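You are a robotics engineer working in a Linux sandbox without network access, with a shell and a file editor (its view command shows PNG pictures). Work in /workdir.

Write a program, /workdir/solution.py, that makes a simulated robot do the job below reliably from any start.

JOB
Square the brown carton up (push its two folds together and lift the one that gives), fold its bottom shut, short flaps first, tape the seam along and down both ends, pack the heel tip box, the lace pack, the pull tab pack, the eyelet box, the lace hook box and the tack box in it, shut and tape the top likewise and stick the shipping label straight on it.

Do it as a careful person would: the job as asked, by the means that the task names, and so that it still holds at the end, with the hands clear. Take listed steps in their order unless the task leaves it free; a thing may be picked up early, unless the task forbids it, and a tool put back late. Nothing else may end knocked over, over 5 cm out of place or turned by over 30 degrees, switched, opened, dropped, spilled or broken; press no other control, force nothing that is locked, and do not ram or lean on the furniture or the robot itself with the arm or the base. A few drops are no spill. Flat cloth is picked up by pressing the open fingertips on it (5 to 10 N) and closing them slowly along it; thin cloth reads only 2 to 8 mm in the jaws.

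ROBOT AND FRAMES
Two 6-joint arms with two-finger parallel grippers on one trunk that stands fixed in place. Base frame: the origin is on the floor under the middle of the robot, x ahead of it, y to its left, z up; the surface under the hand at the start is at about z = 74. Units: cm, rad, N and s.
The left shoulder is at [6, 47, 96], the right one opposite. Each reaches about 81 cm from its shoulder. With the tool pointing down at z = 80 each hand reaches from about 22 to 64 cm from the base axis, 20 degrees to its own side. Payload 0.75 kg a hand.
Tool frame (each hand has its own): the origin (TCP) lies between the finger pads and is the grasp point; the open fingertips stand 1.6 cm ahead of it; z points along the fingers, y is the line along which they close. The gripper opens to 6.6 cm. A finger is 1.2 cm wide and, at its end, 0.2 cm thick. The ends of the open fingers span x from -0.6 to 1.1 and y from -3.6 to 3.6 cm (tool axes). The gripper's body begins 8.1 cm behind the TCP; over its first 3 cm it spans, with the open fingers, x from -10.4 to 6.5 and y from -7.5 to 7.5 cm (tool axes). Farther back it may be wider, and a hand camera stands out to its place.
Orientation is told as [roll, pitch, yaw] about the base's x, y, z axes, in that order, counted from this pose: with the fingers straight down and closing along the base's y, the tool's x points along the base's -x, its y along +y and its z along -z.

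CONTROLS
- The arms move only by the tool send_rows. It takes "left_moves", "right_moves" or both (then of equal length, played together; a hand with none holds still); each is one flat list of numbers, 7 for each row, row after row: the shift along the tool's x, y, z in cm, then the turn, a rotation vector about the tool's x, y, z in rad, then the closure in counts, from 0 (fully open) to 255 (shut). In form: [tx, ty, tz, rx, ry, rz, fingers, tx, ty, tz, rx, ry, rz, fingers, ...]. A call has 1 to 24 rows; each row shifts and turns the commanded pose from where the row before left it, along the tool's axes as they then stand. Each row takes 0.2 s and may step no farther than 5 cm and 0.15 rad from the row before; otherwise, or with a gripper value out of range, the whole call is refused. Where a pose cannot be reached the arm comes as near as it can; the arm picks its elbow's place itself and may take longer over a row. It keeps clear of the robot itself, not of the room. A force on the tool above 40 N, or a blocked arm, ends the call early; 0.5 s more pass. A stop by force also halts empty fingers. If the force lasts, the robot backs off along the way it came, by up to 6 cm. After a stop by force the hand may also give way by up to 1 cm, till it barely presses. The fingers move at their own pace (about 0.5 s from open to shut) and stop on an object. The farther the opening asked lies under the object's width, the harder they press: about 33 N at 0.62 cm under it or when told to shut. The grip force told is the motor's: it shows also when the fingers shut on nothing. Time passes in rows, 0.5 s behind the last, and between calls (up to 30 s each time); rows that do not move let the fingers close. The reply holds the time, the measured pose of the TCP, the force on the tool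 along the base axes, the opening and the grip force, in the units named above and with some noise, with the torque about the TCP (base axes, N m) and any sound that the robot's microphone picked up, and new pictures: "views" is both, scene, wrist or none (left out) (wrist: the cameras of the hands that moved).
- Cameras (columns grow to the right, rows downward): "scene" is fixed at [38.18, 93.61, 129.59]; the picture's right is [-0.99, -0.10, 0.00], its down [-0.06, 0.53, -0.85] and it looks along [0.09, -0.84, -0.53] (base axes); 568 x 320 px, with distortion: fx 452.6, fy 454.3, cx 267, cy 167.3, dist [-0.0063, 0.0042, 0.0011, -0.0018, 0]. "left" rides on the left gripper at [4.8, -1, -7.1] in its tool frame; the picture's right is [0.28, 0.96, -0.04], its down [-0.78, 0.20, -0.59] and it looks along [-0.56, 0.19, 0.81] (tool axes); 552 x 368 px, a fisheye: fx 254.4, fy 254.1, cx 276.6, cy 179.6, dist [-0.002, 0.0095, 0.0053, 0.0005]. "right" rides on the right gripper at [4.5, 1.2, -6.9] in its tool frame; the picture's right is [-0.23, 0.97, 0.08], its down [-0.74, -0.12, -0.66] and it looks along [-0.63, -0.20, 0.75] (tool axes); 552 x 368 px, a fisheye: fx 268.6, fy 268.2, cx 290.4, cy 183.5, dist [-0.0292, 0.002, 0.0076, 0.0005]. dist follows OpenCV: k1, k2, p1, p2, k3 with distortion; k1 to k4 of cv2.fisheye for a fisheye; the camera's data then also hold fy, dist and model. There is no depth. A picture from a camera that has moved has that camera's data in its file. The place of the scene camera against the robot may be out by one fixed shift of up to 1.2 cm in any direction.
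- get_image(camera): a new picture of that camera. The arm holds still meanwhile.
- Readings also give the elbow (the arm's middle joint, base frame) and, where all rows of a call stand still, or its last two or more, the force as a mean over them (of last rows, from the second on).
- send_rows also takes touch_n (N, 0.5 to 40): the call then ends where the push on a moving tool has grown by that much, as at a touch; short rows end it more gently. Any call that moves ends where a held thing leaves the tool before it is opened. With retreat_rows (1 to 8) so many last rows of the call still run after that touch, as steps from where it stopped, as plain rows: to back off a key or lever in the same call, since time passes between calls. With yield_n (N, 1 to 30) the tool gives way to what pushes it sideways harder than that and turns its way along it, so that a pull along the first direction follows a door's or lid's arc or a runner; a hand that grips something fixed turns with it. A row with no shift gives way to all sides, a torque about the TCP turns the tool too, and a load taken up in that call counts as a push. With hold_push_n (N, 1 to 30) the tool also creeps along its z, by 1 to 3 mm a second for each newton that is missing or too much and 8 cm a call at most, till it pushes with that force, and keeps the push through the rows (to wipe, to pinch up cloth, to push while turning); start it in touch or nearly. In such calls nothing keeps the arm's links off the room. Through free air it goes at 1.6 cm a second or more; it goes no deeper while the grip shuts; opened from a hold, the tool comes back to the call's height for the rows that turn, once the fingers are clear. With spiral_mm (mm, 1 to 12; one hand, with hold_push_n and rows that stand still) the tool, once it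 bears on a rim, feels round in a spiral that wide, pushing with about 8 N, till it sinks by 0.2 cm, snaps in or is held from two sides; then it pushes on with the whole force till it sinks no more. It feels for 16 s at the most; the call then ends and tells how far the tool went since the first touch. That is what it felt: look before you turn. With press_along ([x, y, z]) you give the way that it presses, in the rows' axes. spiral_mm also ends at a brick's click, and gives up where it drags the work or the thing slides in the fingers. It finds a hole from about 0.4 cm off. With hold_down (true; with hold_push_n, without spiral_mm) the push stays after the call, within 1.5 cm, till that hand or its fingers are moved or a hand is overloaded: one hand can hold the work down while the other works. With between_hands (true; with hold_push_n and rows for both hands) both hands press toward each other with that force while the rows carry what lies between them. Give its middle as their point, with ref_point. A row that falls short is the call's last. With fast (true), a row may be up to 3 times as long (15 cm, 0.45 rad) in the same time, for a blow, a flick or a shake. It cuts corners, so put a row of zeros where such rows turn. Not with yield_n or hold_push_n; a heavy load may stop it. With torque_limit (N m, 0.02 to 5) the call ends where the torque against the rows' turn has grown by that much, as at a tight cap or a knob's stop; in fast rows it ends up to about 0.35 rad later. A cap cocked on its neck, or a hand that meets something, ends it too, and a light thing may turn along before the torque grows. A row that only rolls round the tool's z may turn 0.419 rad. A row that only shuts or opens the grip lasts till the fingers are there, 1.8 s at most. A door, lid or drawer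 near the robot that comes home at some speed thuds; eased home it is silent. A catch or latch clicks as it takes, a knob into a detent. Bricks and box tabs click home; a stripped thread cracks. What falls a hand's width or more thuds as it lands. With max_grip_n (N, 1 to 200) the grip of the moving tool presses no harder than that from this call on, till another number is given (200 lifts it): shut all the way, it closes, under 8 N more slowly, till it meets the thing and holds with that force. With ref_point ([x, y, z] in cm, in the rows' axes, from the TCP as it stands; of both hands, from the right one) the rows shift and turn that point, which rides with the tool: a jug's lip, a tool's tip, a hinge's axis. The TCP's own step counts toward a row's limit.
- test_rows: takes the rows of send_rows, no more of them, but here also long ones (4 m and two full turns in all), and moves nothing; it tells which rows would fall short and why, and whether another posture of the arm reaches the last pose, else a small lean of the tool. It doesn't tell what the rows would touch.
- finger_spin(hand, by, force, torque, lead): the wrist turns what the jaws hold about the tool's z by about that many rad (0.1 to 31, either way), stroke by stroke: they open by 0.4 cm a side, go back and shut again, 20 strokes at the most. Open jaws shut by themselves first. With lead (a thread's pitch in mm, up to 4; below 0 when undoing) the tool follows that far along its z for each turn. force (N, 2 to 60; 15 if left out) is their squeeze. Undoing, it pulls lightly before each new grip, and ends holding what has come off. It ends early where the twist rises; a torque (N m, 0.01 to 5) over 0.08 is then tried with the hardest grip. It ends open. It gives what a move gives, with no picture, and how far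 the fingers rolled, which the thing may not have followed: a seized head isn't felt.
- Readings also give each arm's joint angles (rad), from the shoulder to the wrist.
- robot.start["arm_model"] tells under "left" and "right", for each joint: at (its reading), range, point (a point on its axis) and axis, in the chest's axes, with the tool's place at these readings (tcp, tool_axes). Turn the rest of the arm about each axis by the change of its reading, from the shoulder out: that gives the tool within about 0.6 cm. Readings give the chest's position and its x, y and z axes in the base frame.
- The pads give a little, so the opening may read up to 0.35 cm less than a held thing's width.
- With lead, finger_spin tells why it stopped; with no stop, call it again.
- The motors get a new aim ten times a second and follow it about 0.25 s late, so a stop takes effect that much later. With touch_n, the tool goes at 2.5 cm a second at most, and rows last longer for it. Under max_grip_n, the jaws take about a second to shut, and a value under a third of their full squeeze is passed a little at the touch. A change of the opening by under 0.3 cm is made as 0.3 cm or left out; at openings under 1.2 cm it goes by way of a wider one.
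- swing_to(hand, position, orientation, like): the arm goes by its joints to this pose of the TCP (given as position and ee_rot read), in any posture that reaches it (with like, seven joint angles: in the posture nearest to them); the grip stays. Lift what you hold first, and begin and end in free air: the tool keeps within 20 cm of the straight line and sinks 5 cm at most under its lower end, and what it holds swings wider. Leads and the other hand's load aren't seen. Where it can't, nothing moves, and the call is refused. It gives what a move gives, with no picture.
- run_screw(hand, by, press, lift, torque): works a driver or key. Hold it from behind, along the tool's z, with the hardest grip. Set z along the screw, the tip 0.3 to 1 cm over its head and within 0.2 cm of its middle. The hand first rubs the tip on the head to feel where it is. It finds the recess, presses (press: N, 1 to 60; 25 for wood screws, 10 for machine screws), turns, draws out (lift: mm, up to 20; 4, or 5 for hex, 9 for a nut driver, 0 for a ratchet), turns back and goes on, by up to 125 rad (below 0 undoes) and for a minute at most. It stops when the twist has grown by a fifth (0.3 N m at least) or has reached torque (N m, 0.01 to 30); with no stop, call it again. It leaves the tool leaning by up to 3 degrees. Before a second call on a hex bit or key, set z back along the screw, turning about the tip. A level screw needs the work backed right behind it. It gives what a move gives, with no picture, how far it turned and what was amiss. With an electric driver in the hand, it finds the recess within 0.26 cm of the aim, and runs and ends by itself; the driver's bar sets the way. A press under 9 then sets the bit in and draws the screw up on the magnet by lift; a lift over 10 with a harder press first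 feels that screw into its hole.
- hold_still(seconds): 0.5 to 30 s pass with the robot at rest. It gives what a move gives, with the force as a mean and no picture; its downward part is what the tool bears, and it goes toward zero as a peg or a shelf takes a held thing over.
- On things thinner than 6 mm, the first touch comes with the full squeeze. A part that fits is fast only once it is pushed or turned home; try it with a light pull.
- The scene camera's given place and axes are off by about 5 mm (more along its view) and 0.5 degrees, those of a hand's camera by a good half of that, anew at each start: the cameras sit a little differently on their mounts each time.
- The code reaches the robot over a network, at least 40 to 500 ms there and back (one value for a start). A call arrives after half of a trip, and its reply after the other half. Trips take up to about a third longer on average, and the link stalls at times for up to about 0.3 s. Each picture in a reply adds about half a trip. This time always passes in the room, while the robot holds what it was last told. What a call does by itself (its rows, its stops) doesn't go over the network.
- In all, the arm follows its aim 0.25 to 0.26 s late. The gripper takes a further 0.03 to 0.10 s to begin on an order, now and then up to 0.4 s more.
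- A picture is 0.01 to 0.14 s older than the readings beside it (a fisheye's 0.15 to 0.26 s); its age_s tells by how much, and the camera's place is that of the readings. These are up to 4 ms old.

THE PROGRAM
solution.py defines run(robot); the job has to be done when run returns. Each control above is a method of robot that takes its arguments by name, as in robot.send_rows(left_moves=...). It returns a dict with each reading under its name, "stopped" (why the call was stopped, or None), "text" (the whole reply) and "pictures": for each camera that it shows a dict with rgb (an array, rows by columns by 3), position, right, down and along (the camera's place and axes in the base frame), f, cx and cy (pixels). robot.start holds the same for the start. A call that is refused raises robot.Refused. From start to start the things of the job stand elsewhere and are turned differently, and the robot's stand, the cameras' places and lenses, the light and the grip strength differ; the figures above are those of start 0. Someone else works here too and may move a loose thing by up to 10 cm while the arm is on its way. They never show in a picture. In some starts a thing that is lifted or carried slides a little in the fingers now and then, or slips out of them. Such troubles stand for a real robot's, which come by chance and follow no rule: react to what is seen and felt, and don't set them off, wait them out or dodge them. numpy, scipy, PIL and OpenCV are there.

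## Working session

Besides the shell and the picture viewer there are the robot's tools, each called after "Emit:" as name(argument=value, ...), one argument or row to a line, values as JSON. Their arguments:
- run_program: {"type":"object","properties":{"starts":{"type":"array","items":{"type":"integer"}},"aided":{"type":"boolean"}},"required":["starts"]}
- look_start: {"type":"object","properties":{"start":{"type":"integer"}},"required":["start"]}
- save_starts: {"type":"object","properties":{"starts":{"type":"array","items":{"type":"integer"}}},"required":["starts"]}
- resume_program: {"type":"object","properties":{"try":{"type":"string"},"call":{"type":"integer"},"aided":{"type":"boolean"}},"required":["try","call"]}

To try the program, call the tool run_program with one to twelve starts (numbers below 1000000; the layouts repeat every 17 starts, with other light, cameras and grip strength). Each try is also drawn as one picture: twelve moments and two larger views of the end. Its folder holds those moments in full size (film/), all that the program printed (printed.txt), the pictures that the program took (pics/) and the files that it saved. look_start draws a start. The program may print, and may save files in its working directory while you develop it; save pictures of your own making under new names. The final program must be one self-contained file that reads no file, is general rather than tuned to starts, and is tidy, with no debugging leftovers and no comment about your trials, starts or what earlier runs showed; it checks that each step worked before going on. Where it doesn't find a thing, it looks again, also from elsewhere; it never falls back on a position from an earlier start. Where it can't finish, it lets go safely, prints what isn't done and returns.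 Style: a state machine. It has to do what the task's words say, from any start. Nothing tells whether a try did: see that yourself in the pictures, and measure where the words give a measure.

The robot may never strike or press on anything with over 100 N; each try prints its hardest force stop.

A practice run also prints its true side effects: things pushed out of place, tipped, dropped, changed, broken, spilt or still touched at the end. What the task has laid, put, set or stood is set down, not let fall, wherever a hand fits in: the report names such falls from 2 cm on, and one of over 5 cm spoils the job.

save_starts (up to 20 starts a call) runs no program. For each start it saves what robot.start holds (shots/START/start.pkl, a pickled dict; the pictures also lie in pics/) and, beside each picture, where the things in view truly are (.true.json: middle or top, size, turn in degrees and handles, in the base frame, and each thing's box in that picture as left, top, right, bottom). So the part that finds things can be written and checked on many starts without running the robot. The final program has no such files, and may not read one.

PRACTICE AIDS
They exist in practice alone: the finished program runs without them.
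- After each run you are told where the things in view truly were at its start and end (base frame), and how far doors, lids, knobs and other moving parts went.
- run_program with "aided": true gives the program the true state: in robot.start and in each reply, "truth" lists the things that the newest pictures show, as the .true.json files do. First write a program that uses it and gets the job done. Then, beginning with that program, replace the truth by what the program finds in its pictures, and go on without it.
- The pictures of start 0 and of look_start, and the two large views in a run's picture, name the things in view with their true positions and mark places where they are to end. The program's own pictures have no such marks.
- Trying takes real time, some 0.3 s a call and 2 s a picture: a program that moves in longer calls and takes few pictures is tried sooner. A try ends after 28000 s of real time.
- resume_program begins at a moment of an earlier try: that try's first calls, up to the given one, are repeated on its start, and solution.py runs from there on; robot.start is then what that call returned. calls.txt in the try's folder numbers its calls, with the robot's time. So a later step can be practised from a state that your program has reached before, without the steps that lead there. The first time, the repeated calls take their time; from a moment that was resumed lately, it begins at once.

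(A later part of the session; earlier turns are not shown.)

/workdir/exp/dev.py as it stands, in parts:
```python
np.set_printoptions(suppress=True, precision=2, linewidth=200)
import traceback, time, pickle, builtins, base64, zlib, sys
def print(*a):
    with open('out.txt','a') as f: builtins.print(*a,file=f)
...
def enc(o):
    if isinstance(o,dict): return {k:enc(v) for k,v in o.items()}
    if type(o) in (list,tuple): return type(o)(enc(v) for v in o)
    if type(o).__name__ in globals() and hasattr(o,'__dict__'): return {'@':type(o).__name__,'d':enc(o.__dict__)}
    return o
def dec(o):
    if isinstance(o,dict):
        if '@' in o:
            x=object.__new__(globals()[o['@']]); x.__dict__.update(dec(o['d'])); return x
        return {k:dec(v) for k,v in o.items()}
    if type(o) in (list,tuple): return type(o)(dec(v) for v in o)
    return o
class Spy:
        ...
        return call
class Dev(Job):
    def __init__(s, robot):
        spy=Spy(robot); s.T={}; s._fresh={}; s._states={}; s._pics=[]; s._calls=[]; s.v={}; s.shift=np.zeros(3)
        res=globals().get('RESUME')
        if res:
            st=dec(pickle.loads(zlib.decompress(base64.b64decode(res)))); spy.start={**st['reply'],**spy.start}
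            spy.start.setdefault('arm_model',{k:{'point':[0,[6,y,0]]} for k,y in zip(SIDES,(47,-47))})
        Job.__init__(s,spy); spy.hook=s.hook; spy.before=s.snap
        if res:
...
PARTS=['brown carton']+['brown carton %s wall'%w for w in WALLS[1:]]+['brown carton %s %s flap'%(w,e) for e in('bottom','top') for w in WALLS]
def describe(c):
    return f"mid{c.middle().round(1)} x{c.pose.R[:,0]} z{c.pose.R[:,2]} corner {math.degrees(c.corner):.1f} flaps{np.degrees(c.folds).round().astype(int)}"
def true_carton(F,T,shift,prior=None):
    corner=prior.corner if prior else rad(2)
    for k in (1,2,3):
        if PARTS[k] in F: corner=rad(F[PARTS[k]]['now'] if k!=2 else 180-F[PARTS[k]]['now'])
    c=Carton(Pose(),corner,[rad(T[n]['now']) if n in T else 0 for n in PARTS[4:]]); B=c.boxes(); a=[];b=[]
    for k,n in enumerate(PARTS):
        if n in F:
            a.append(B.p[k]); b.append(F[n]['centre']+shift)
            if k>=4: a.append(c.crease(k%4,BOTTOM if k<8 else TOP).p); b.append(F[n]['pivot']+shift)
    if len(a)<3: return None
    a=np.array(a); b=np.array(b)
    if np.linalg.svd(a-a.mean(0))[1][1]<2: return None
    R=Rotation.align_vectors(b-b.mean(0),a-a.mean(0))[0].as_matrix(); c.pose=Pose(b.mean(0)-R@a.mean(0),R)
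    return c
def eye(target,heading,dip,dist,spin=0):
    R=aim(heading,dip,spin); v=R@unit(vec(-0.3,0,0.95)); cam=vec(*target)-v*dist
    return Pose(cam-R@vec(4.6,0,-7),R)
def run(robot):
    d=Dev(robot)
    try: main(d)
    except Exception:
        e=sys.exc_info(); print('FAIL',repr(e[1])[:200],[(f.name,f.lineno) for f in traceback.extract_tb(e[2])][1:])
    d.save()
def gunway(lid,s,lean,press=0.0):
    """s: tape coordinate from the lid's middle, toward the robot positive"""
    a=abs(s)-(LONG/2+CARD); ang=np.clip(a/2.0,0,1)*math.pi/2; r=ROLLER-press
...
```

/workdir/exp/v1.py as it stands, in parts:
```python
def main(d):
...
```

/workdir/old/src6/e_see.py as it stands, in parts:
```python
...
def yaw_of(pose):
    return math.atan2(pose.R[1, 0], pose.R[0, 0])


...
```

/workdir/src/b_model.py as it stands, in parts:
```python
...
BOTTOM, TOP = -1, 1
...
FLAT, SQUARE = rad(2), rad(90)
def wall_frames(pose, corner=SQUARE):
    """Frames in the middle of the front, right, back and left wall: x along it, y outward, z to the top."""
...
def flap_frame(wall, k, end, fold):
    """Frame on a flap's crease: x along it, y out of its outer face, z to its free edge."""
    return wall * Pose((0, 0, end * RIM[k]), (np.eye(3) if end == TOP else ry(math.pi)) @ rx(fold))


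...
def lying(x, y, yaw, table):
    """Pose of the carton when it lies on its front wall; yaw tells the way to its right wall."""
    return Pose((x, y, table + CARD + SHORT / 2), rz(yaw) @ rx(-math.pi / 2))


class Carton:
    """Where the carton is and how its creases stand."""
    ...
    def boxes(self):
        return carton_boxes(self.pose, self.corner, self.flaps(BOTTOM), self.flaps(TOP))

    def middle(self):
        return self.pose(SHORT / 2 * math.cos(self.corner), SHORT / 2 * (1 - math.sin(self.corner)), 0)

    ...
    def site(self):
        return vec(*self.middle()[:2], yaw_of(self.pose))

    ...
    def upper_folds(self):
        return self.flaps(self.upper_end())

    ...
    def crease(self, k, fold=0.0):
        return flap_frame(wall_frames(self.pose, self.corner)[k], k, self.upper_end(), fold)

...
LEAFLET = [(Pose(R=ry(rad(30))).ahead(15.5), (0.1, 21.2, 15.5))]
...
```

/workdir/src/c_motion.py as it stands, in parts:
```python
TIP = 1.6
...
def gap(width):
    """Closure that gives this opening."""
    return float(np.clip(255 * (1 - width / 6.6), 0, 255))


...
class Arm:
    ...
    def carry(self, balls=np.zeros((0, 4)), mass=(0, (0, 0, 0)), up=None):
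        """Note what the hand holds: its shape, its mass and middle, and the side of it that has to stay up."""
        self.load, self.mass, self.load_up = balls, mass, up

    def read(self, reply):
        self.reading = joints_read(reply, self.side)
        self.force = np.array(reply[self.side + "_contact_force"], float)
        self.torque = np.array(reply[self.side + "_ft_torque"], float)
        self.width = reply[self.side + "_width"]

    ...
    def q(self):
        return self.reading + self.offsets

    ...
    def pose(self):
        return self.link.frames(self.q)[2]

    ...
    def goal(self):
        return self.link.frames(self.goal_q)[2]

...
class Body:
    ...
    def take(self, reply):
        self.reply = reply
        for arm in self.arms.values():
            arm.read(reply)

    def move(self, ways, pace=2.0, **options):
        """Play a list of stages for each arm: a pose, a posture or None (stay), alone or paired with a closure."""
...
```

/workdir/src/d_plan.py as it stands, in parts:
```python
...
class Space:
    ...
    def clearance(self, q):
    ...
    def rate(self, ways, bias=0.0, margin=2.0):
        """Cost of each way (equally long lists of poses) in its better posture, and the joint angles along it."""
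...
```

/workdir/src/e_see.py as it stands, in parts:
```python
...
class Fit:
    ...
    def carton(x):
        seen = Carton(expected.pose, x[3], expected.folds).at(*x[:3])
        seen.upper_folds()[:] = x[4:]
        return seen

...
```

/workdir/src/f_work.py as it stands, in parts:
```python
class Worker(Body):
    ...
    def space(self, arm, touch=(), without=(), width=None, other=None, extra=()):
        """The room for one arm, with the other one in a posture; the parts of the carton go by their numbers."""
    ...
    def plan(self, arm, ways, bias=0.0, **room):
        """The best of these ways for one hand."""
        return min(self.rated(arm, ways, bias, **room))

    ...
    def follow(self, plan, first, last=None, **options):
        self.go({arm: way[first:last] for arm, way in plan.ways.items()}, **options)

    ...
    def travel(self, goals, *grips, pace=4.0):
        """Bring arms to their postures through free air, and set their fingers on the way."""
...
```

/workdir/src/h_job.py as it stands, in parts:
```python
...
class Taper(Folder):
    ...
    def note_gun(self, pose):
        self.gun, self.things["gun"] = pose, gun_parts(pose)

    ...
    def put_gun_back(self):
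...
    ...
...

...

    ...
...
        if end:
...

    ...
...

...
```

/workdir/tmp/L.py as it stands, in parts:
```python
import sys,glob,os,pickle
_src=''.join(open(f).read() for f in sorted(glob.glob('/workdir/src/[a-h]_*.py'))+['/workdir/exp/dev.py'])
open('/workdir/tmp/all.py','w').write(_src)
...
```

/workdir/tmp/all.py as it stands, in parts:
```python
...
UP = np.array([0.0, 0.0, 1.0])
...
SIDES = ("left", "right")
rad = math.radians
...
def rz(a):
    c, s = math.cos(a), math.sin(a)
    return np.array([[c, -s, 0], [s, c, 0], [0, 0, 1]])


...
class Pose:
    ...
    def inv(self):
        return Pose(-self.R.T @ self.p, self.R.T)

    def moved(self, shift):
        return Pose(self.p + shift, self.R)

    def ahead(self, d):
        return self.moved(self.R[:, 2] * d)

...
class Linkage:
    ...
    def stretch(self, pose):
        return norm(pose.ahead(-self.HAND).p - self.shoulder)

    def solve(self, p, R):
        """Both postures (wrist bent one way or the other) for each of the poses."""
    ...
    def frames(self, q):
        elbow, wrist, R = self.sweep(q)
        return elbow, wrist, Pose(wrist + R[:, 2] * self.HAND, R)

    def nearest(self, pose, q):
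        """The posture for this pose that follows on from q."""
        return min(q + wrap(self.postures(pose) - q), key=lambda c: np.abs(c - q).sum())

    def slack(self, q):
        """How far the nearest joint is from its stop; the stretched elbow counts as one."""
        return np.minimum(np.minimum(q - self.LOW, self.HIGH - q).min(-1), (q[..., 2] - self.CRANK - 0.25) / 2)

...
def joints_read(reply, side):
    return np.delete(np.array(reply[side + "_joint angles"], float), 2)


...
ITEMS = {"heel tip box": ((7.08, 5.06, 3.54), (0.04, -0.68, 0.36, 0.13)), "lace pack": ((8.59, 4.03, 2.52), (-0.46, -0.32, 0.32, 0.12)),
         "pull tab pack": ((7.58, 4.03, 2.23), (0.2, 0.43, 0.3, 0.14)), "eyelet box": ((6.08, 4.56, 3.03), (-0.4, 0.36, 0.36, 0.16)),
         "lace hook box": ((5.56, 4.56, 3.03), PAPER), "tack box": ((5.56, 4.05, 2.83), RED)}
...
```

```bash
        """Tape up the far end, along the seam and down the near end, while the left hand holds the flaps and the carton."""
        left, right = self.left, self.right
        far = self.plan_far_half()
        self.begin(far, OPEN, SHUT, pace=2.5)
        self.confirm_carton()
        self.follow(far, 1, 3, pace=1.0)
        self.carton.upper_folds()[:] = SQUARE
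        near = self.plan_near_half()
        if near.cost > self.LIMIT:
            raise Setback("the hands have no room for the near end of the tape")
        self.follow(far, 3, 4, pace=0.5)
        self.follow(far, 4, pace=0.5)
        self.go({left: far.ways[left][1:2]})
        self.travel({left: near.angles[left][0]}, SHUT)
        self.go({left: near.ways[left][2:3]}, pace=1.0)
        self.go({right: near.ways[right][3:-4]}, pace=0.5)
        self.go({right: near.ways[right][-4:-2]}, pace=0.5)
        self.go({right: near.ways[right][-2:]}, pace=0.7)
        self.go({left: near.ways[left][1:2]})

    def tape_seen(self, views):
        """The share of the seam, and of the strip down each end, that the pictures show under tape."""
        lid, shares = self.carton.lid(), []
        for view in views:
            view.hide(self.carton.boxes())
        for first, last in ((-11, 11), (-16.5, -14.5), (14.5, 16.5)):
            strip = np.array([[on_tape_line(lid, s, 0, ROLLER - 0.1)(0, 0, y) for s in np.linspace(first, last, 12)] for y in (-0.8, 0.8)])
            shares.append(float((plan_view(views, strip, TAPE) > plan_view(views, strip, CARDBOARD)).mean()))
        return shares


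class Packer(Taper):
    """Putting the goods in and the label on."""
    SLOTS = {"heel tip box": (1, 1), "lace pack": (1, -1), "pull tab pack": (-1, 1), "eyelet box": (-1, -1), "lace hook box": (0, 1), "tack box": (0, -1)}

    def __init__(self, robot):
        super().__init__(robot)
        self.scale = 1.0
        self.packed = {}
        self.label = None
        self.carried = None

    def half_of(self, name):
        return vec(*ITEMS[name][0]) * self.scale / 2

    def note_item(self, name, foot):
        self.things[name] = [(foot.ahead(self.half_of(name)[2]), self.half_of(name))]

    def floor(self):
        """Frame on the carton's floor, with x along it and away from the left shoulder."""
        along = self.carton.pose.R[:, 0] * np.sign(self.carton.pose.R[:, 0] @ (self.carton.middle() - self.left.link.shoulder))
        return Pose((*self.carton.middle()[:2], self.table + 2 * CARD), axes(UP, x=along))

    def slot(self, name):
        """How far along its row an item goes: to an end wall, or midway between its neighbours."""
        end, row = self.SLOTS[name]
        if end:
            return self.packed.get(name) or end * (LONG / 2 - 0.5 - self.half_of(name)[0])
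        return sum(self.slot(other) - side * self.half_of(other)[0] for other, (side, r) in self.SLOTS.items() if side and r == row) / 2

    def plans_in(self, name):
        """Ways to set an item down in its slot, each with the tilt in the fingers that it asks for."""
        floor, half, x, row = self.floor(), self.half_of(name), self.slot(name), self.SLOTS[name][1]

        def inside(share, above, lean, spin, roll=20):
            R = rx(rad(roll * row)) @ aim(0, 90 - lean, spin)
            return floor * tips((share * x, 11 * R[1, 2], max(2 * half[2] - 1.9, 0.7) + 0.34 * half[1] + above), R, 0.25)

        puts = list(itertools.product(range(-44, 45, 4), (0, 180)))
        ways = [[inside(0.4, 20, max(lean, 12), spin, 8), inside(0.8, 8, max(lean, 0.7 * lean), spin), inside(0.92, 2.5, lean, spin), inside(1, 0, lean, spin)]
                for lean, spin in puts]
        plans = self.rated(self.left, ways, margin=1.2, touch=["carton", "table"], width=2 * half[1] + 0.9)
        return [(plan, -lean if spin else lean) for plan, (lean, spin) in zip(plans, puts)]

    def plan_packing(self):
        return max(min(self.plans_in(name))[0] for name in self.SLOTS if name not in self.packed)

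    def pack_item(self, name):
        """Take an item by its long sides and set it down in its slot."""
        arm, half = self.left, self.half_of(name)
        foot = self.things[name][0][0].ahead(-half[2]).p
        self.note_item(name, self.search(name, arm, foot, 22, lambda views, span: find_item(views, name, foot, span, self.scale))[0])
        item = self.things[name][0][0]
        picks = list(itertools.product(range(-54, 55, 9), (0, 180), (0, -8, 8, -16, 16, -26, 26)))
        grasps = [item * tips((0, 0, max(half[2] - 1.9, 0.7 - half[2]) + abs(roll) / 25), aim(heading, 90 - tilt) @ rx(rad(roll)), 0.25)
                  for tilt, heading, roll in picks]
        takes = self.rated(arm, [[grasp.ahead(-2).moved(UP * 4), grasp] for grasp in grasps], [abs(roll) / 7 + (tilt / 60) ** 2 for tilt, _, roll in picks],
                           1.0, touch=["table", "board"], without=[name], width=min(2 * half[1] + 1.4, 6.6))
        take, (put, _) = min(itertools.product(takes, self.plans_in(name)),
                             key=lambda pair: pair[0].cost + pair[1][0].cost + ((picks[pair[0].choice][0] - pair[1][1]) / 18) ** 2)
        print("   pack", name, picks[take.choice], _, take.cost, put.cost)
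        if put.cost > self.LIMIT:
            raise Setback("the hand does not reach into the carton")
        self.begin(take, gap(take.width))
        self.confirm(name, arm, item, [(Pose(), half)], edge_tint(name))
        self.follow(take, 1, pace=1.0)
        self.settle(arm, within=0.25)
        self.go({arm: [(None, SHUT)]}, max_grip_n=15)
        if abs(arm.width - 2 * half[1]) > 1.2:
            raise Setback("the hand has missed the " + name)
        held = take.ways[arm][1].inv() * item
        arm.carry(np.array([(*held(s * (half[0] - half[1]), 0, 0), half[1] * 1.15) for s in (-1, 1)]), (0.1, held.p))
        self.carried = name, take, self.things.pop(name)
        self.follow(take, 0, 1)
        self.begin(put, pace=3.0)
        self.confirm_carton()
        self.follow(put, 1, 3, pace=1.2)
        self.settle(arm, within=0.25)
        self.follow(put, 3, pace=0.8)
        self.carried = None
        arm.carry()
        self.set_grip([arm], gap(arm.width + 0.9), max_grip_n=200)
        self.go({arm: [put.ways[arm][3].ahead(-2.5)] + put.ways[arm][1::-1]})

    def see_inside(self, name):
        """Look into the carton for an item, and note where it lies."""
        for sight in (-UP, self.floor().R @ (-0.25 * np.sign(self.slot(name)), 0, -1)):
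            views = self.look((self.left, self.floor().p, 33, sight))
            self.see_carton(views=views + self.pictures("scene"))
            views[0].hide(self.carton.boxes())
            sure, foot, _ = find_item(views, name, self.floor().p, 9, self.scale, edge_tint(name))
            print("   inside", name, sure, self.floor().inv() * foot, self.slot(name))
            if sure > 0.3:
                self.packed[name] = self.floor().inv()(foot.p)[0]
                self.things.pop(name, None)
                return True
        return False

    def note_label(self, pose):
        self.label, self.things["feeder"] = pose, [(pose * Pose((2.6, 0, -0.05 - FEEDER[2])), FEEDER)]

    def take_label(self):
        """Pinch the label's free end and peel it off the feeder. Gives the spin of the hand on it."""
        arm = self.right
        self.note_label(self.search("shipping label", arm, self.label.p, 24, lambda views, span: find_label(views, self.label.p, span))[0])
        stages = ((-10, 1.2), (-4.4, 0), (-4.4, 1), (-4.6, 3), (-5.5, 6), (-8, 9), (-12, 12))
        holds = list(itertools.product((15, 20, 25, 30, 35), (90, 270)))
        ways = [[self.label * tips((x, 0, z), aim(0, *hold), 0.25) for x, z in stages] for hold in holds]
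        plan = self.plan(arm, ways, [abs(dip - 20) / 10 + self.plan_label(spin).cost / 2 for dip, spin in holds], touch=["feeder"], width=3, margin=1.2)
        self.begin(plan, gap(3))
        self.confirm("shipping label", arm, self.label, [(Pose(), LABEL)], GREY)
        self.settle(arm)
        self.follow(plan, 1, 2, pace=1.0)
        self.settle(arm)
        self.set_grip([arm], SHUT)
        self.follow(plan, 2, pace=0.6)
        up = vec(0, np.sign(arm.pose.R[2, 1]), 0)
        arm.carry(np.array([(x, -up[1] * z / 4, z + TIP, 2.2) for x in (-2, 2) for z in (3, 8)]), up=up)
        return holds[plan.choice][1]

    def label_places(self):
        """Where the leaflet shows the label: along the seam, in the middle of a long flap."""
        return [self.carton.lid() * Pose((0, y, 0), rz(yaw)) for y in (3.9, -3.9) for yaw in (math.pi, 0)]

    def plan_label(self, spin=270):
        """The right hand lays the label down from its far end on, while the left one holds the carton."""
        lid, plans = self.carton.lid(), []
        stages = ((-2.5, 10), (-2.2, 6.5), (-3.2, 4.5), (-4, 2.5), (-4.3, 1.3), (-5.4, 1.3), (-6.5, 1.3), (-9, 2), (-10, 8))
        for number, place in enumerate(self.label_places()):
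            lays = [[place * tips((x, 0, z), aim(0, dip, spin), 0.25) for x, z in stages] for dip in (28, 35)]
            holds = [[tips(2.15 * lid.p - 1.15 * place.p + UP * above, lid.R @ aim(heading, dip, roll), 0.25) for above in (4,) + (-1.2,) * 8]
                     for heading in (90, 115, 140) for dip in (35, 50, 65) for roll in (90, 270)]
            plans.append(self.plan_each({self.left: holds, self.right: lays}, touch=["carton"], width=1.4))
            plans[-1].choice = number
        return min(plans)

    def lay_label(self, spin):
        plan = self.plan_label(spin)
        self.begin(plan, SHUT, pace=2.5)
        self.confirm_carton()
        self.follow(plan, 1, 2, pace=1.0)
        self.settle(self.right)
        self.follow(plan, 2, 5, pace=0.5)
        self.right.carry()
        self.label = self.label_places()[plan.choice]
        self.set_grip([self.right], gap(1.4))
        self.follow(plan, 5, 8, pace=0.4)
        self.follow(plan, 8)
        self.go({self.left: plan.ways[self.left][:1]})

    def press_label(self):
        ways = [[self.label * tips((x, 0, z), aim(heading, dip, spin), 0.25) for x in (3.8, 0, -3.8) for z in (3, -1.2, 3)]
                for heading in range(0, 360, 45) for dip in (70, 85) for spin in (0, 180)]
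        plan = min(self.plan(arm, ways, touch=["carton"], width=3) for arm in self.arms.values())
        self.begin(plan, gap(3))
        for first in (0, 2, 5, 8):
            self.follow(plan, first, first + (3 if first else 2), pace=0.7)


class Job(Packer):
    """The job as a state machine: each state does a step, checks it, and names the state that comes next."""
    TRIES = 4

    def survey(self):
        self.things = {"unknown": [(Pose((60, 0, self.table)), (40, 90, 10)), (Pose((88, 0, self.table + 14)), (30, 50, 20))]}
        self.carton, views = None, []
        for arm in self.arms.values():
            self.anchor(arm)
        for x, y, dip, spin in ((36, 42, 84, 0), (42, 38, 80, 150), (34, 15, 86, 0)):
            self.travel({arm: arm.link.postures(Pose((x, -arm.link.sign * y, 108), aim(0, dip, -arm.link.sign * spin)))[0] for arm in self.arms.values()}, OPEN)
            views += self.pictures(*SIDES, *["scene"] * (not views))
        score, guess = find_flat_carton(views, self.table)
        if score < 0.3:
            raise Setback("the flat carton is not to be seen")
        for arm in self.arms.values():
            views += self.look_round(arm, Carton(lying(*guess), FLAT).middle())
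        fit = calibrate(views, self.eyes.values(), guess)
        print("   calibrated", score, fit.share, fit.x[:4], np.degrees(self.left.offsets), np.degrees(self.right.offsets))
        for arm in self.arms.values():
            self.anchor(arm)
        if fit.share < 0.7:
            raise Setback("the pictures of the flat carton do not agree")
        self.table, self.carton, self.views = fit.x[3], Carton(lying(*fit.x[:4]), FLAT), views
        return self.take_stock

    def take_stock(self):
        tint, self.outline = find_table_top(self.views, self.carton, self.table)
        sure, leaflet, _ = find_leaflet(self.views, self.table, tint)
        if sure > 0.4:
            self.things["leaflet"] = [(leaflet * part * Pose((3, 0, 0)), np.add(half, (3, 0, 0))) for part, half in LEAFLET]
        board, scale = self.search("spares board", self.left, (50, 36, self.table), 38, lambda views, _: find_board(views, self.table), self.views)
        self.things["board"] = [(board.moved(-BOARD * UP), BOARD * scale)]
        near = vec(52, -28, self.table)
        self.note_gun(self.search("tape gun", self.right, near, 35, lambda views, _: find_gun(views, near, 30), self.views)[0])
        near = vec(66, -28, self.table + 2 * FEEDER[2])
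        self.note_label(self.search("shipping label", self.right, near, 30, lambda views, _: find_label(views, near, 30), self.views)[0])
        views = [self.look((self.left, board.p, 32, sight))[0] for sight in ((0, 0, -1), (0.3, 0.6, -1), (0.3, -0.6, -1))]
        found = {name: self.search(name, self.left, board.p, 32, lambda views, span: find_item(views, name, board.p, span + 4), views) for name in ITEMS}
        self.scale = float(np.median([scale for _, scale in found.values()])) + 0.01
        for name, (foot, _) in found.items():
            self.note_item(name, foot)
        del self.things["unknown"]
        return self.square_up

    def square_up(self):
        if self.carton.corner < 0.2:
            self.bring_to_site(self.FLAT_SITE, self.plan_opening, self.plan_standing)
            self.open_up()
        self.check(self.carton.corner > rad(55), "the carton has not stayed open")
        return self.stand

    def stand(self):
        if not self.carton.stands():
            self.stand_up()
        self.check(self.carton.stands(), "the carton does not stand")
        return self.shut_short_flaps

    def shut_short_flaps(self):
        if self.carton.upper_folds()[1::2].max() < 0.25:
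            self.bring_to_site(self.FOLDING_SITE, self.plan_short, *[self.plan_tuck] * bool(self.taped), corner=None if self.taped else SQUARE)
            self.check(abs(self.carton.corner - SQUARE) < rad(4), "the carton is not square")
        self.fold_short()
        self.check(self.carton.upper_folds()[1::2].min() > rad(55), "a short flap has not stayed down")
        return self.shut_long_flaps

    def shut_long_flaps(self):
        if self.carton.upper_folds()[1::2].min() < rad(79) and self.carton.upper_folds()[::2].max() < 0.5:
            self.bring_to_site(self.PACKING_SITE, self.plan_tuck)
            self.tuck()
        self.bring_to_site(self.TAPING_SITE, self.plan_far_half, self.plan_near_half, self.plan_long)
        self.fold_long()
        self.check(self.carton.upper_folds().min() > rad(35), "a flap has not stayed down")
        return self.tape

    def tape(self):
        self.take_gun()
        self.see_grasp()
        self.run_tape()
        self.put_gun_back()
        shares = self.tape_seen(self.see_carton())
        print("   tape", shares)
        self.check(self.carton.upper_folds()[::2].min() > rad(80), "the tape does not hold the flaps")
        self.carton.upper_folds()[:] = SQUARE
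        self.taped.add(self.carton.upper_end())
        return self.stick_label if TOP in self.taped else self.turn

    def turn(self):
        if self.carton.upper_end() == BOTTOM:
            self.bring_to_site(self.PACKING_SITE, self.plan_turning)
            self.turn_over()
        self.check(self.carton.upper_end() == TOP, "the carton does not stand on its bottom")
        return self.pack

    def pack(self):
        name = next(name for name in ITEMS if name not in self.packed)
        self.bring_to_site(self.PACKING_SITE, self.plan_packing)
        self.pack_item(name)
        self.check(self.see_inside(name), "the %s is not in the carton" % name)
        return self.pack if len(self.packed) < len(ITEMS) else self.shut_short_flaps

    def stick_label(self):
        self.bring_to_site(self.TAPING_SITE, self.plan_label)
        self.lay_label(self.take_label())
        self.press_label()
        return self.finish

    def finish(self):
        self.park(self.left, self.right)

    @staticmethod
    def check(holds, complaint):
        if not holds:
            raise Setback(complaint)
E
python3 - <<'E'
import re
def sub(f,a,b,n=1):
    s=open(f).read(); assert a in s,(f,a); open(f,'w').write(s.replace(a,b) if n==0 else s.replace(a,b,n))
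sub('src/b_model.py','''    def facing(self''','''    def short_toward(self, arm):
        """The short wall on an arm's side."""
        return RIGHT if self.pose.R[1, 0] * arm.link.sign < 0 else LEFT

    def facing(self''')
sub('src/d_plan.py','''choice=0):
        self.cost, self.ways, self.angles, self.choice = cost, ways, angles, choice''','''choice=0, width=6.6):
        self.cost, self.ways, self.angles, self.choice, self.width = cost, ways, angles, choice, width''')
sub('src/d_plan.py','angles, self.choice)','angles, self.choice, width)')
sub('src/f_work.py','{arm: q[i]}, i)','{arm: q[i]}, i, room.get("width"))')
sub('src/f_work.py','''    def set_grip(''','''    def wait(self, seconds):
        self.take(self.robot.hold_still(seconds=seconds))

    def set_grip(''')
sub('src/f_work.py','''    def see_carton(self, *others):
        """Find the carton anew, about as it is believed to be or else as one of the others. Gives the pictures."""
        views, expected = [], (self.carton, *others)
        for swing in (0, 35):
            views += self.look(*((arm, self.carton.middle(), 36 + swing / 5, aim(arm.link.sign * (45 + swing), 50 + swing / 2)[:, 2])
                                 for arm in self.arms.values() if not arm.busy)) + self.pictures("scene")
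''','''    def search(self, name, arm, place, away, finder, views=()):
        """Find a thing in the pictures at hand, or else in new ones of a place and from round about it. Gives its pose and scale."""
        views = list(views)
        for x, y in [(0, 0)] * (1 + bool(views)) + [(-1, -1), (1, 1), (-1, 1), (1, -1)]:
            if views:
                sure, pose, scale = finder(views, 11 + 6 * abs(x))
                print("   search", name, sure, pose.p)
                if sure > 0.45:
                    return pose, scale
            views += self.look((arm, np.add(place, (7 * x, 7 * y, 0)), away * (1 + abs(x) / 4), (0.3 * x, 0.3 * y, -1)))
            views[-1].hide(self.carton.boxes())
        raise Setback("the %s is not to be found" % name)

    def confirm(self, name, arm, pose, parts, tint):
        """Make sure that a thing has not been moved while the hand was on its way to it."""
        sure, seen, _ = locate(self.pictures(arm.side), parts, tint, [(0, pose)], (0.5, 0.5, 0.2, 0.1, 0.001))
        print("   confirm", name, sure, seen.p - pose.p, yaw_of(seen) - yaw_of(pose))
        if sure < 0.25 or norm(seen(parts[0][0].p) - pose(parts[0][0].p)) > 0.7:
            raise Setback("the %s is no longer where it was" % name)

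    def see_carton(self, *others, views=()):
        """Find the carton anew, about as it is believed to be or else as one of the others. Gives the pictures."""
        views, expected = list(views), (self.carton, *others)
        for swing in (0, 35):
            if swing or not views:
                views += self.look(*((arm, self.carton.middle(), 36 + swing / 5, aim(arm.link.sign * (45 + swing), 50 + swing / 2)[:, 2])
                                     for arm in self.arms.values() if not len(arm.load))) + self.pictures("scene")
''')
sub('src/f_work.py','''            if fit.share > (0.45 if''','''            print("   carton share", fit.share, fit.shifts.ravel())
            if fit.share > (0.45 if''')
sub('src/f_work.py','''            if fit.run(5, 3).share > 0.45:
''','''            print("   confirm carton", fit.run(5, 3).share, fit.points)
            if fit.share > 0.45:
''')
sub('src/f_work.py',' and not idle.busy','')
sub('src/c_motion.py','        self.busy = False\n','')
sub('src/e_see.py','''    def shows(self''','''    def hide(self, boxes):
        """Leave out what lies behind a thing."""
        grid = np.mgrid[:self.h:self.COARSE, :self.w:self.COARSE][::-1].reshape(2, -1).T
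        self.cover = np.minimum(self.cover, boxes.depths(self.pose.p, self.rays(grid)).min(0).reshape(self.cover.shape) + 1.5)

    def shows(self''')
sub('src/e_see.py','depth = Boxes(FRAME).depths(self.pose.p, rays).min(0)','depth = np.minimum(Boxes(FRAME).depths(self.pose.p, rays).min(0), 999)')
sub('src/e_see.py','middles, radii = arm.balls(arm.q)','middles, radii = arm.balls(arm.q, loaded=False)')
sub('src/c_motion.py','def balls(self, q, width=None):','def balls(self, q, width=None, loaded=True):')
sub('src/c_motion.py','else width), self.load, (-0.7','else width), self.load[:None if loaded else 0], (-0.7')
sub('src/e_see.py','''def find_item(views, name, near, span, scale=1.0):''','''def edge_tint(name):
    """The tint of an item in the shade too."""
    return GREY if ITEMS[name][1] is PAPER else ITEMS[name][1]


def find_item(views, name, near, span, scale=1.0, tint=None):''')
sub('src/e_see.py','''    size, tint = ITEMS[name]
    half = vec(*size) * scale / 2''','''    half = vec(*ITEMS[name][0]) * scale / 2''')
sub('src/e_see.py','''    plan = plan_view(views, grid, tint)
    face''','''    plan = plan_view(views, grid, tint or ITEMS[name][1])
    face''')
sub('src/e_see.py','GREY if tint is PAPER else tint, guesses','edge_tint(name), guesses')
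sub('src/e_see.py','RED, ORANGE =','RED, TAPE =')
E
```

```text
(no output)
```

```bash
cd /workdir && cat >> src/h_job.py <<'E'

    def let_go(self):
        """Put down what the hands hold, and take them off what they touch."""
        if self.carried:
            name, take, self.things[name] = self.carried
            if self.left.width > 2:
                self.travel({self.left: take.angles[self.left][0]}, pace=3.0)
                self.follow(take, 1, pace=1.0)
            self.carried = None
        if self.grasp and self.right.width > 1.2:
            self.put_gun_back()
        self.grasp = None
        for arm in self.arms.values():
            arm.carry()
            self.move({arm: [(None, gap(arm.width + 1.5)), None, None]}, max_grip_n=200)
            away = arm.goal.ahead(-3).moved(UP * 2)
            if arm.link.slack(arm.link.nearest(away, arm.goal_q)) > 0.03:
                self.move({arm: [away]}, pace=1.0)

    def run(self):
        state, setbacks, shaken = self.survey, 0, False
        while state:
            try:
                if shaken:
                    self.let_go()
                    if self.carton:
                        self.see_carton()
                state, setbacks, shaken = self.enter(state), 0, False
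            except (Setback, self.robot.Refused) as trouble:
                setbacks, shaken = setbacks + 1, True
                self.report(state, trouble)
                if setbacks == self.TRIES:
                    return

    def enter(self, state):
        return state()

    def report(self, state, trouble):
        print("%s: %s" % (state.__name__, trouble))
E
python3 - <<'E'
s=open('/workdir/exp/dev.py').read()
i=s.index('CAL='); j=s.index('def enc'); s=s[:i]+s[j:]
i=s.index('class Dev'); j=s.index("WALLS=(")
s=s[:i]+'''class Stop(Exception): pass
class Dev(Job):
    until=None
    def __init__(s, robot):
        spy=Spy(robot); s.T={}; s._fresh={}; s._states={}; s._pics=[]; s._calls=[]; s.v={}; s.off=np.zeros(3); s.state=None; s._t=time.time()
        res=globals().get('RESUME')
        if res:
            st=dec(pickle.loads(zlib.decompress(base64.b64decode(res)))); spy.start={**st['reply'],**spy.start}
            spy.start.setdefault('arm_model',{k:{'point':[0,[6,y,0]]} for k,y in zip(SIDES,(47,-47))})
        Job.__init__(s,spy); spy.hook=s.hook
        if res:
            spy.n=st.pop('n'); st.pop('reply'); arms=st.pop('arms'); eyes=st.pop('eyes'); s.__dict__.update(st)
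            for k in SIDES: s.arms[k].__dict__.update(arms[k].__dict__)
            for k,e in s.eyes.items(): e.mount,e.cast=eyes[k].mount,eyes[k].cast
            s.survey=getattr(s,s.state)
        else: s.hook('start',spy.start)
    def enter(s,state):
        s.state=state.__name__; s.snap(); print('== %s #%d t%.0f real%.0f cpu%.0f'%(s.state,s.robot.n,s.reply.get('t',0),time.time()-s._t,time.process_time()))
        if s.until and s.until(s): raise Stop()
        return state()
    def report(s,state,e):
        print('!! #%d'%s.robot.n,state.__name__,str(e)[:150],[(f.name,f.lineno) for f in traceback.extract_tb(e.__traceback__)][2:]); s.show('at')
    def begin(s,plan,*g,**k):
        print('   #%d begin %s cost %.1f choice %s'%(s.robot.n,traceback.extract_stack()[-2].name,plan.cost,plan.choice),[a.side[0] for a in plan.ways]); return Job.begin(s,plan,*g,**k)
    def shift(s,plan,there):
        print('   shift to',there.site()*(1,1,57.3)); return Job.shift(s,plan,there)
    def see_carton(s,*o,**k):
        e=s.carton
        try: return Job.see_carton(s,*o,**k)
        finally:
            c=s.carton; t=s.true_carton()
            for n,c in(('meant',e),('seen ',c),('TRUE ',t)):
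                if c: print('      ',n,describe(c))
    def take_stock(s):
        if 'brown carton' in s.T and not s.off.any(): s.off=s.carton.boxes().p[0]-s.T['brown carton']['centre']; print('   off',s.off)
        return Job.take_stock(s)
    def see_grasp(s):
        Job.see_grasp(s); g=s._fresh.get('red tape gun')
        if g: G=(s.right.pose*s.grasp.inv()).inv(); print('       TRUE gun',G(g['centre']+s.off)-(-14.13,5.05,0),G(g['handles'][0]+s.off)-(-23.5,3.3,0))
    def snap(s):
        st={k:v for k,v in s.__dict__.items() if k[0]!='_' and k not in('robot','left','right','reply','views','survey','until','carried')}
        st.update(n=s.robot.n,reply={k:v for k,v in s.reply.items() if k not in('pictures','truth')})
        s._states[s.robot.n]=zlib.compress(pickle.dumps(enc(st)))
    def hook(s,name,r):
        if r.get('truth') and r.get('pictures'):
            for t in r['truth']: s.T[t['name']]=t; s._fresh[t['name']]=t
        for c,p in (r.get('pictures') or {}).items():
            p=dict(p); p['rgb']=cv2.imencode('.png',np.asarray(p['rgb'],np.uint8))[1].tobytes()
            s._pics.append(dict(n=s.robot.n,cam=c,data=p,truth=r.get('truth'),arms=enc(s.arms),eye=(s.eyes[c].mount,s.eyes[c].cast),carton=copy.deepcopy(enc(s.carton)),table=s.table,things=enc(s.things),taped=set(s.taped),off=s.off,grasp=enc(s.grasp),scale=s.scale,tag=[f.name for f in traceback.extract_stack()[-11:-2]]))
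        if name!='get_image':
            if name!='start': s._fresh={}
            s._calls.append((s.robot.n,name,r.get('stopped'),r.get('t'),[f.name for f in traceback.extract_stack()[-8:-4]],{k:(a.link.frames(joints_read(r,k)+a.offsets)[2](0,0,TIP),a.goal(0,0,TIP),r[k+'_contact_force'],r[k+'_width']) for k,a in s.arms.items() if k+'_contact_force' in r}))
            for l in r.get('text','').split('\\n'):
                if l and not l.startswith(('t:','left_','right_','chest','truth','pictures','taken')) and 'joints allow' not in l and 'stops so far' not in l: print('   TXT',s.robot.n,l[:160])
    def show(s,tag,sides=SIDES):
        for k in sides:
            a=s.arms[k]; m=a.pose; g=a.goal
            print(f"   #{s.robot.n} {tag} {k[0]} tip{m(0,0,TIP).round(1)} e{m.p-g.p} F{a.force.round()} w{a.width}")
    def pic(s,*cams):
        for c in cams: s.robot.get_image(camera=c)
    def true_carton(s):
        return true_carton(s._fresh,s.T,s.off,s.carton)
    def note(s,tag,cams=('scene',),sides=SIDES):
        s.show(tag,sides); s.pic(*cams); c=s.true_carton()
        if c: print('    TRUE',describe(c))
    def why(s,arm,way,**room):
        sp=s.space(arm,**room); q=arm.link.solve(np.array([a.p for a in way]),np.array([a.R for a in way])); q=np.unwrap(q,axis=1)
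        print(arm.side,'cost',sp.rate([way])[0],'stretch',np.round([arm.link.stretch(p) for p in way]))
        for k in (0,1): print('   slack',arm.link.slack(q[k]-arm.offsets),'bend',q[k,:,4].round(1))
        print('   free',sp.clearance(q[0]).round(1))
    def save(s):
        s.snap()
        pickle.dump(s._pics,open('pics.pkl','wb')); pickle.dump(s._calls,open('calls.pkl','wb')); pickle.dump(s._states,open('states.pkl','wb'))
'''+s[j:]
i=s.index('def describe'); j=s.index('def true_carton(F')
s=s[:i]+'''def describe(c):
    return "(%.1f %.1f %.1f) yaw %.1f up %.2f corner %.1f"%(*c.middle(),math.degrees(yaw_of(c.pose)),c.pose.R[2,2],math.degrees(c.corner))+f" {np.degrees(c.upper_folds()).round().astype(int)}"
'''+s[j:]
i=s.index('def eye(target')
s=s[:i]+'''def run(robot):
    d=Dev(robot)
    try: main(d)
    except Stop: pass
    except Exception:
        e=sys.exc_info(); print('FAIL',repr(e[1])[:200],[(f.name,f.lineno) for f in traceback.extract_tb(e[2])][1:])
    print('END #%d t%.0f real%.0f'%(d.robot.n,d.reply.get('t',0),time.time()-d._t)); d.save()
'''
s=s.replace("zlib, sys\n","zlib, sys, copy\n").replace("c.crease(k%4,BOTTOM if k<8 else TOP).p","flap_frame(wall_frames(c.pose,corner)[k%4],k%4,BOTTOM if k<8 else TOP,0).p")
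open('/workdir/exp/dev.py','w').write(s)
E
cat > dry.py <<'E'
"""dry.py layouts... : whole job without simulator, vision replaced by the belief"""
import sys,os
sys.path.insert(0,'/workdir/tmp'); os.makedirs('/workdir/tmp/dry',exist_ok=True); os.chdir('/workdir/tmp/dry')
import L; from L import *
LAY=pickle.load(open('/workdir/tmp/layouts.pkl','rb')); FOUND=pickle.load(open('/workdir/tmp/found.pkl','rb'))
def world(k):
    class Fake:
        class Refused(Exception): pass
        start=pickle.load(open('/workdir/shots/%s/start.pkl'%max(k,1),'rb'))
        def __getattr__(s,name):
            def call(**kw):
                r=dict(D.reply); r.update(stopped=None,text='',pictures={},truth=None); r['t']+=0.8+kw.get('seconds',0)+max(len(kw.get(a+'_moves',())) for a in SIDES)/35
                for side,a in D.arms.items():
                    r[side+'_joint angles']=list(np.insert(a.goal_q-a.offsets,2,0)); r[side+'_width']=round(max(6.6*(1-a.grip/255),{'tape':2*(side=='right'),'pack':4.5*(side=='left')}.get(D.state,0)),2)
                    if D.state=='square_up': r[side+'_joint angles'][0]-=0.02
                return r
            return call
    class Dry(Dev):
        TRIES=1
        def nothing(s,*a,**k): return []
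        show=snap=see_carton=confirm=confirm_carton=see_grasp=tape_seen=pictures=nothing
        def search(s,name,*a): return {'tape gun':s.gun,'shipping label':s.label}.get(name) or s.things[name][0][0].ahead(-s.half_of(name)[2]),1
        def see_inside(s,name): s.packed[name]=s.slot(name); return True
    D=Dry(Fake()); T=LAY[k]; c=T['brown carton']; D.table=c['foot_top_z'][0]; D.carton=Carton(lying(*c['centre'][:2],rad(c['yaw']),D.table),FLAT)
    P=lambda n,d=0:Pose(T[n]['centre'],rz(rad(T[n]['yaw']+d)))
    D.outline=FOUND[k]['hull']; lf=dec(FOUND[k]['leaf']); D.things['leaflet']=[(lf*p*Pose((3,0,0)),np.add(h,(3,0,0))) for p,h in LEAFLET]
    D.things['board']=[(P('spares board'),np.array(T['spares board']['size'])/2)]; D.note_gun(P('red tape gun')*Pose((14.13,-5.05,0))); D.note_label(P('shipping label',90))
    D.scale=T['lace pack']['size'][0]/8.59
    for n in ITEMS: D.note_item(n,P(n).ahead(-D.half_of(n)[2]))
    D.survey=D.square_up; return D
if __name__=='__main__':
    for k in map(int,sys.argv[1:]):
        print('#### layout',k); world(k).run()
E
time python3 dry.py 0 2>&1 | cut -c1-200
```

```text
#### layout 0
== square_up #0 t0 real0 cpu1
Traceback (most recent call last):
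  File "/workdir/dry.py", line 33, in <module>
    print('#### layout',k); world(k).run()
                            ~~~~~~~~~~~~^^
  File "/workdir/tmp/all.py", line 1977, in run
    state, setbacks, shaken = self.enter(state), 0, False
                              ~~~~~~~~~~^^^^^^^
  File "/workdir/tmp/all.py", line 2036, in enter
    return state()
  File "/workdir/tmp/all.py", line 1883, in square_up
    self.bring_to_site(self.FLAT_SITE, self.plan_opening, self.plan_standing)
    ~~~~~~~~~~~~~~~~~~^^^^^^^^^^^^^^^^^^^^^^^^^^^^^^^^^^^^^^^^^^^^^^^^^^^^^^^
  File "/workdir/tmp/all.py", line 1300, in bring_to_site
    yaw = yaw_of(shape.pose) + wrap(rad(usual[2]) - yaw_of(shape.pose), math.pi)
          ^^^^^^
NameError: name 'yaw_of' is not defined
real	0m0.666s
user	0m0.622s
sys	0m0.099s
```

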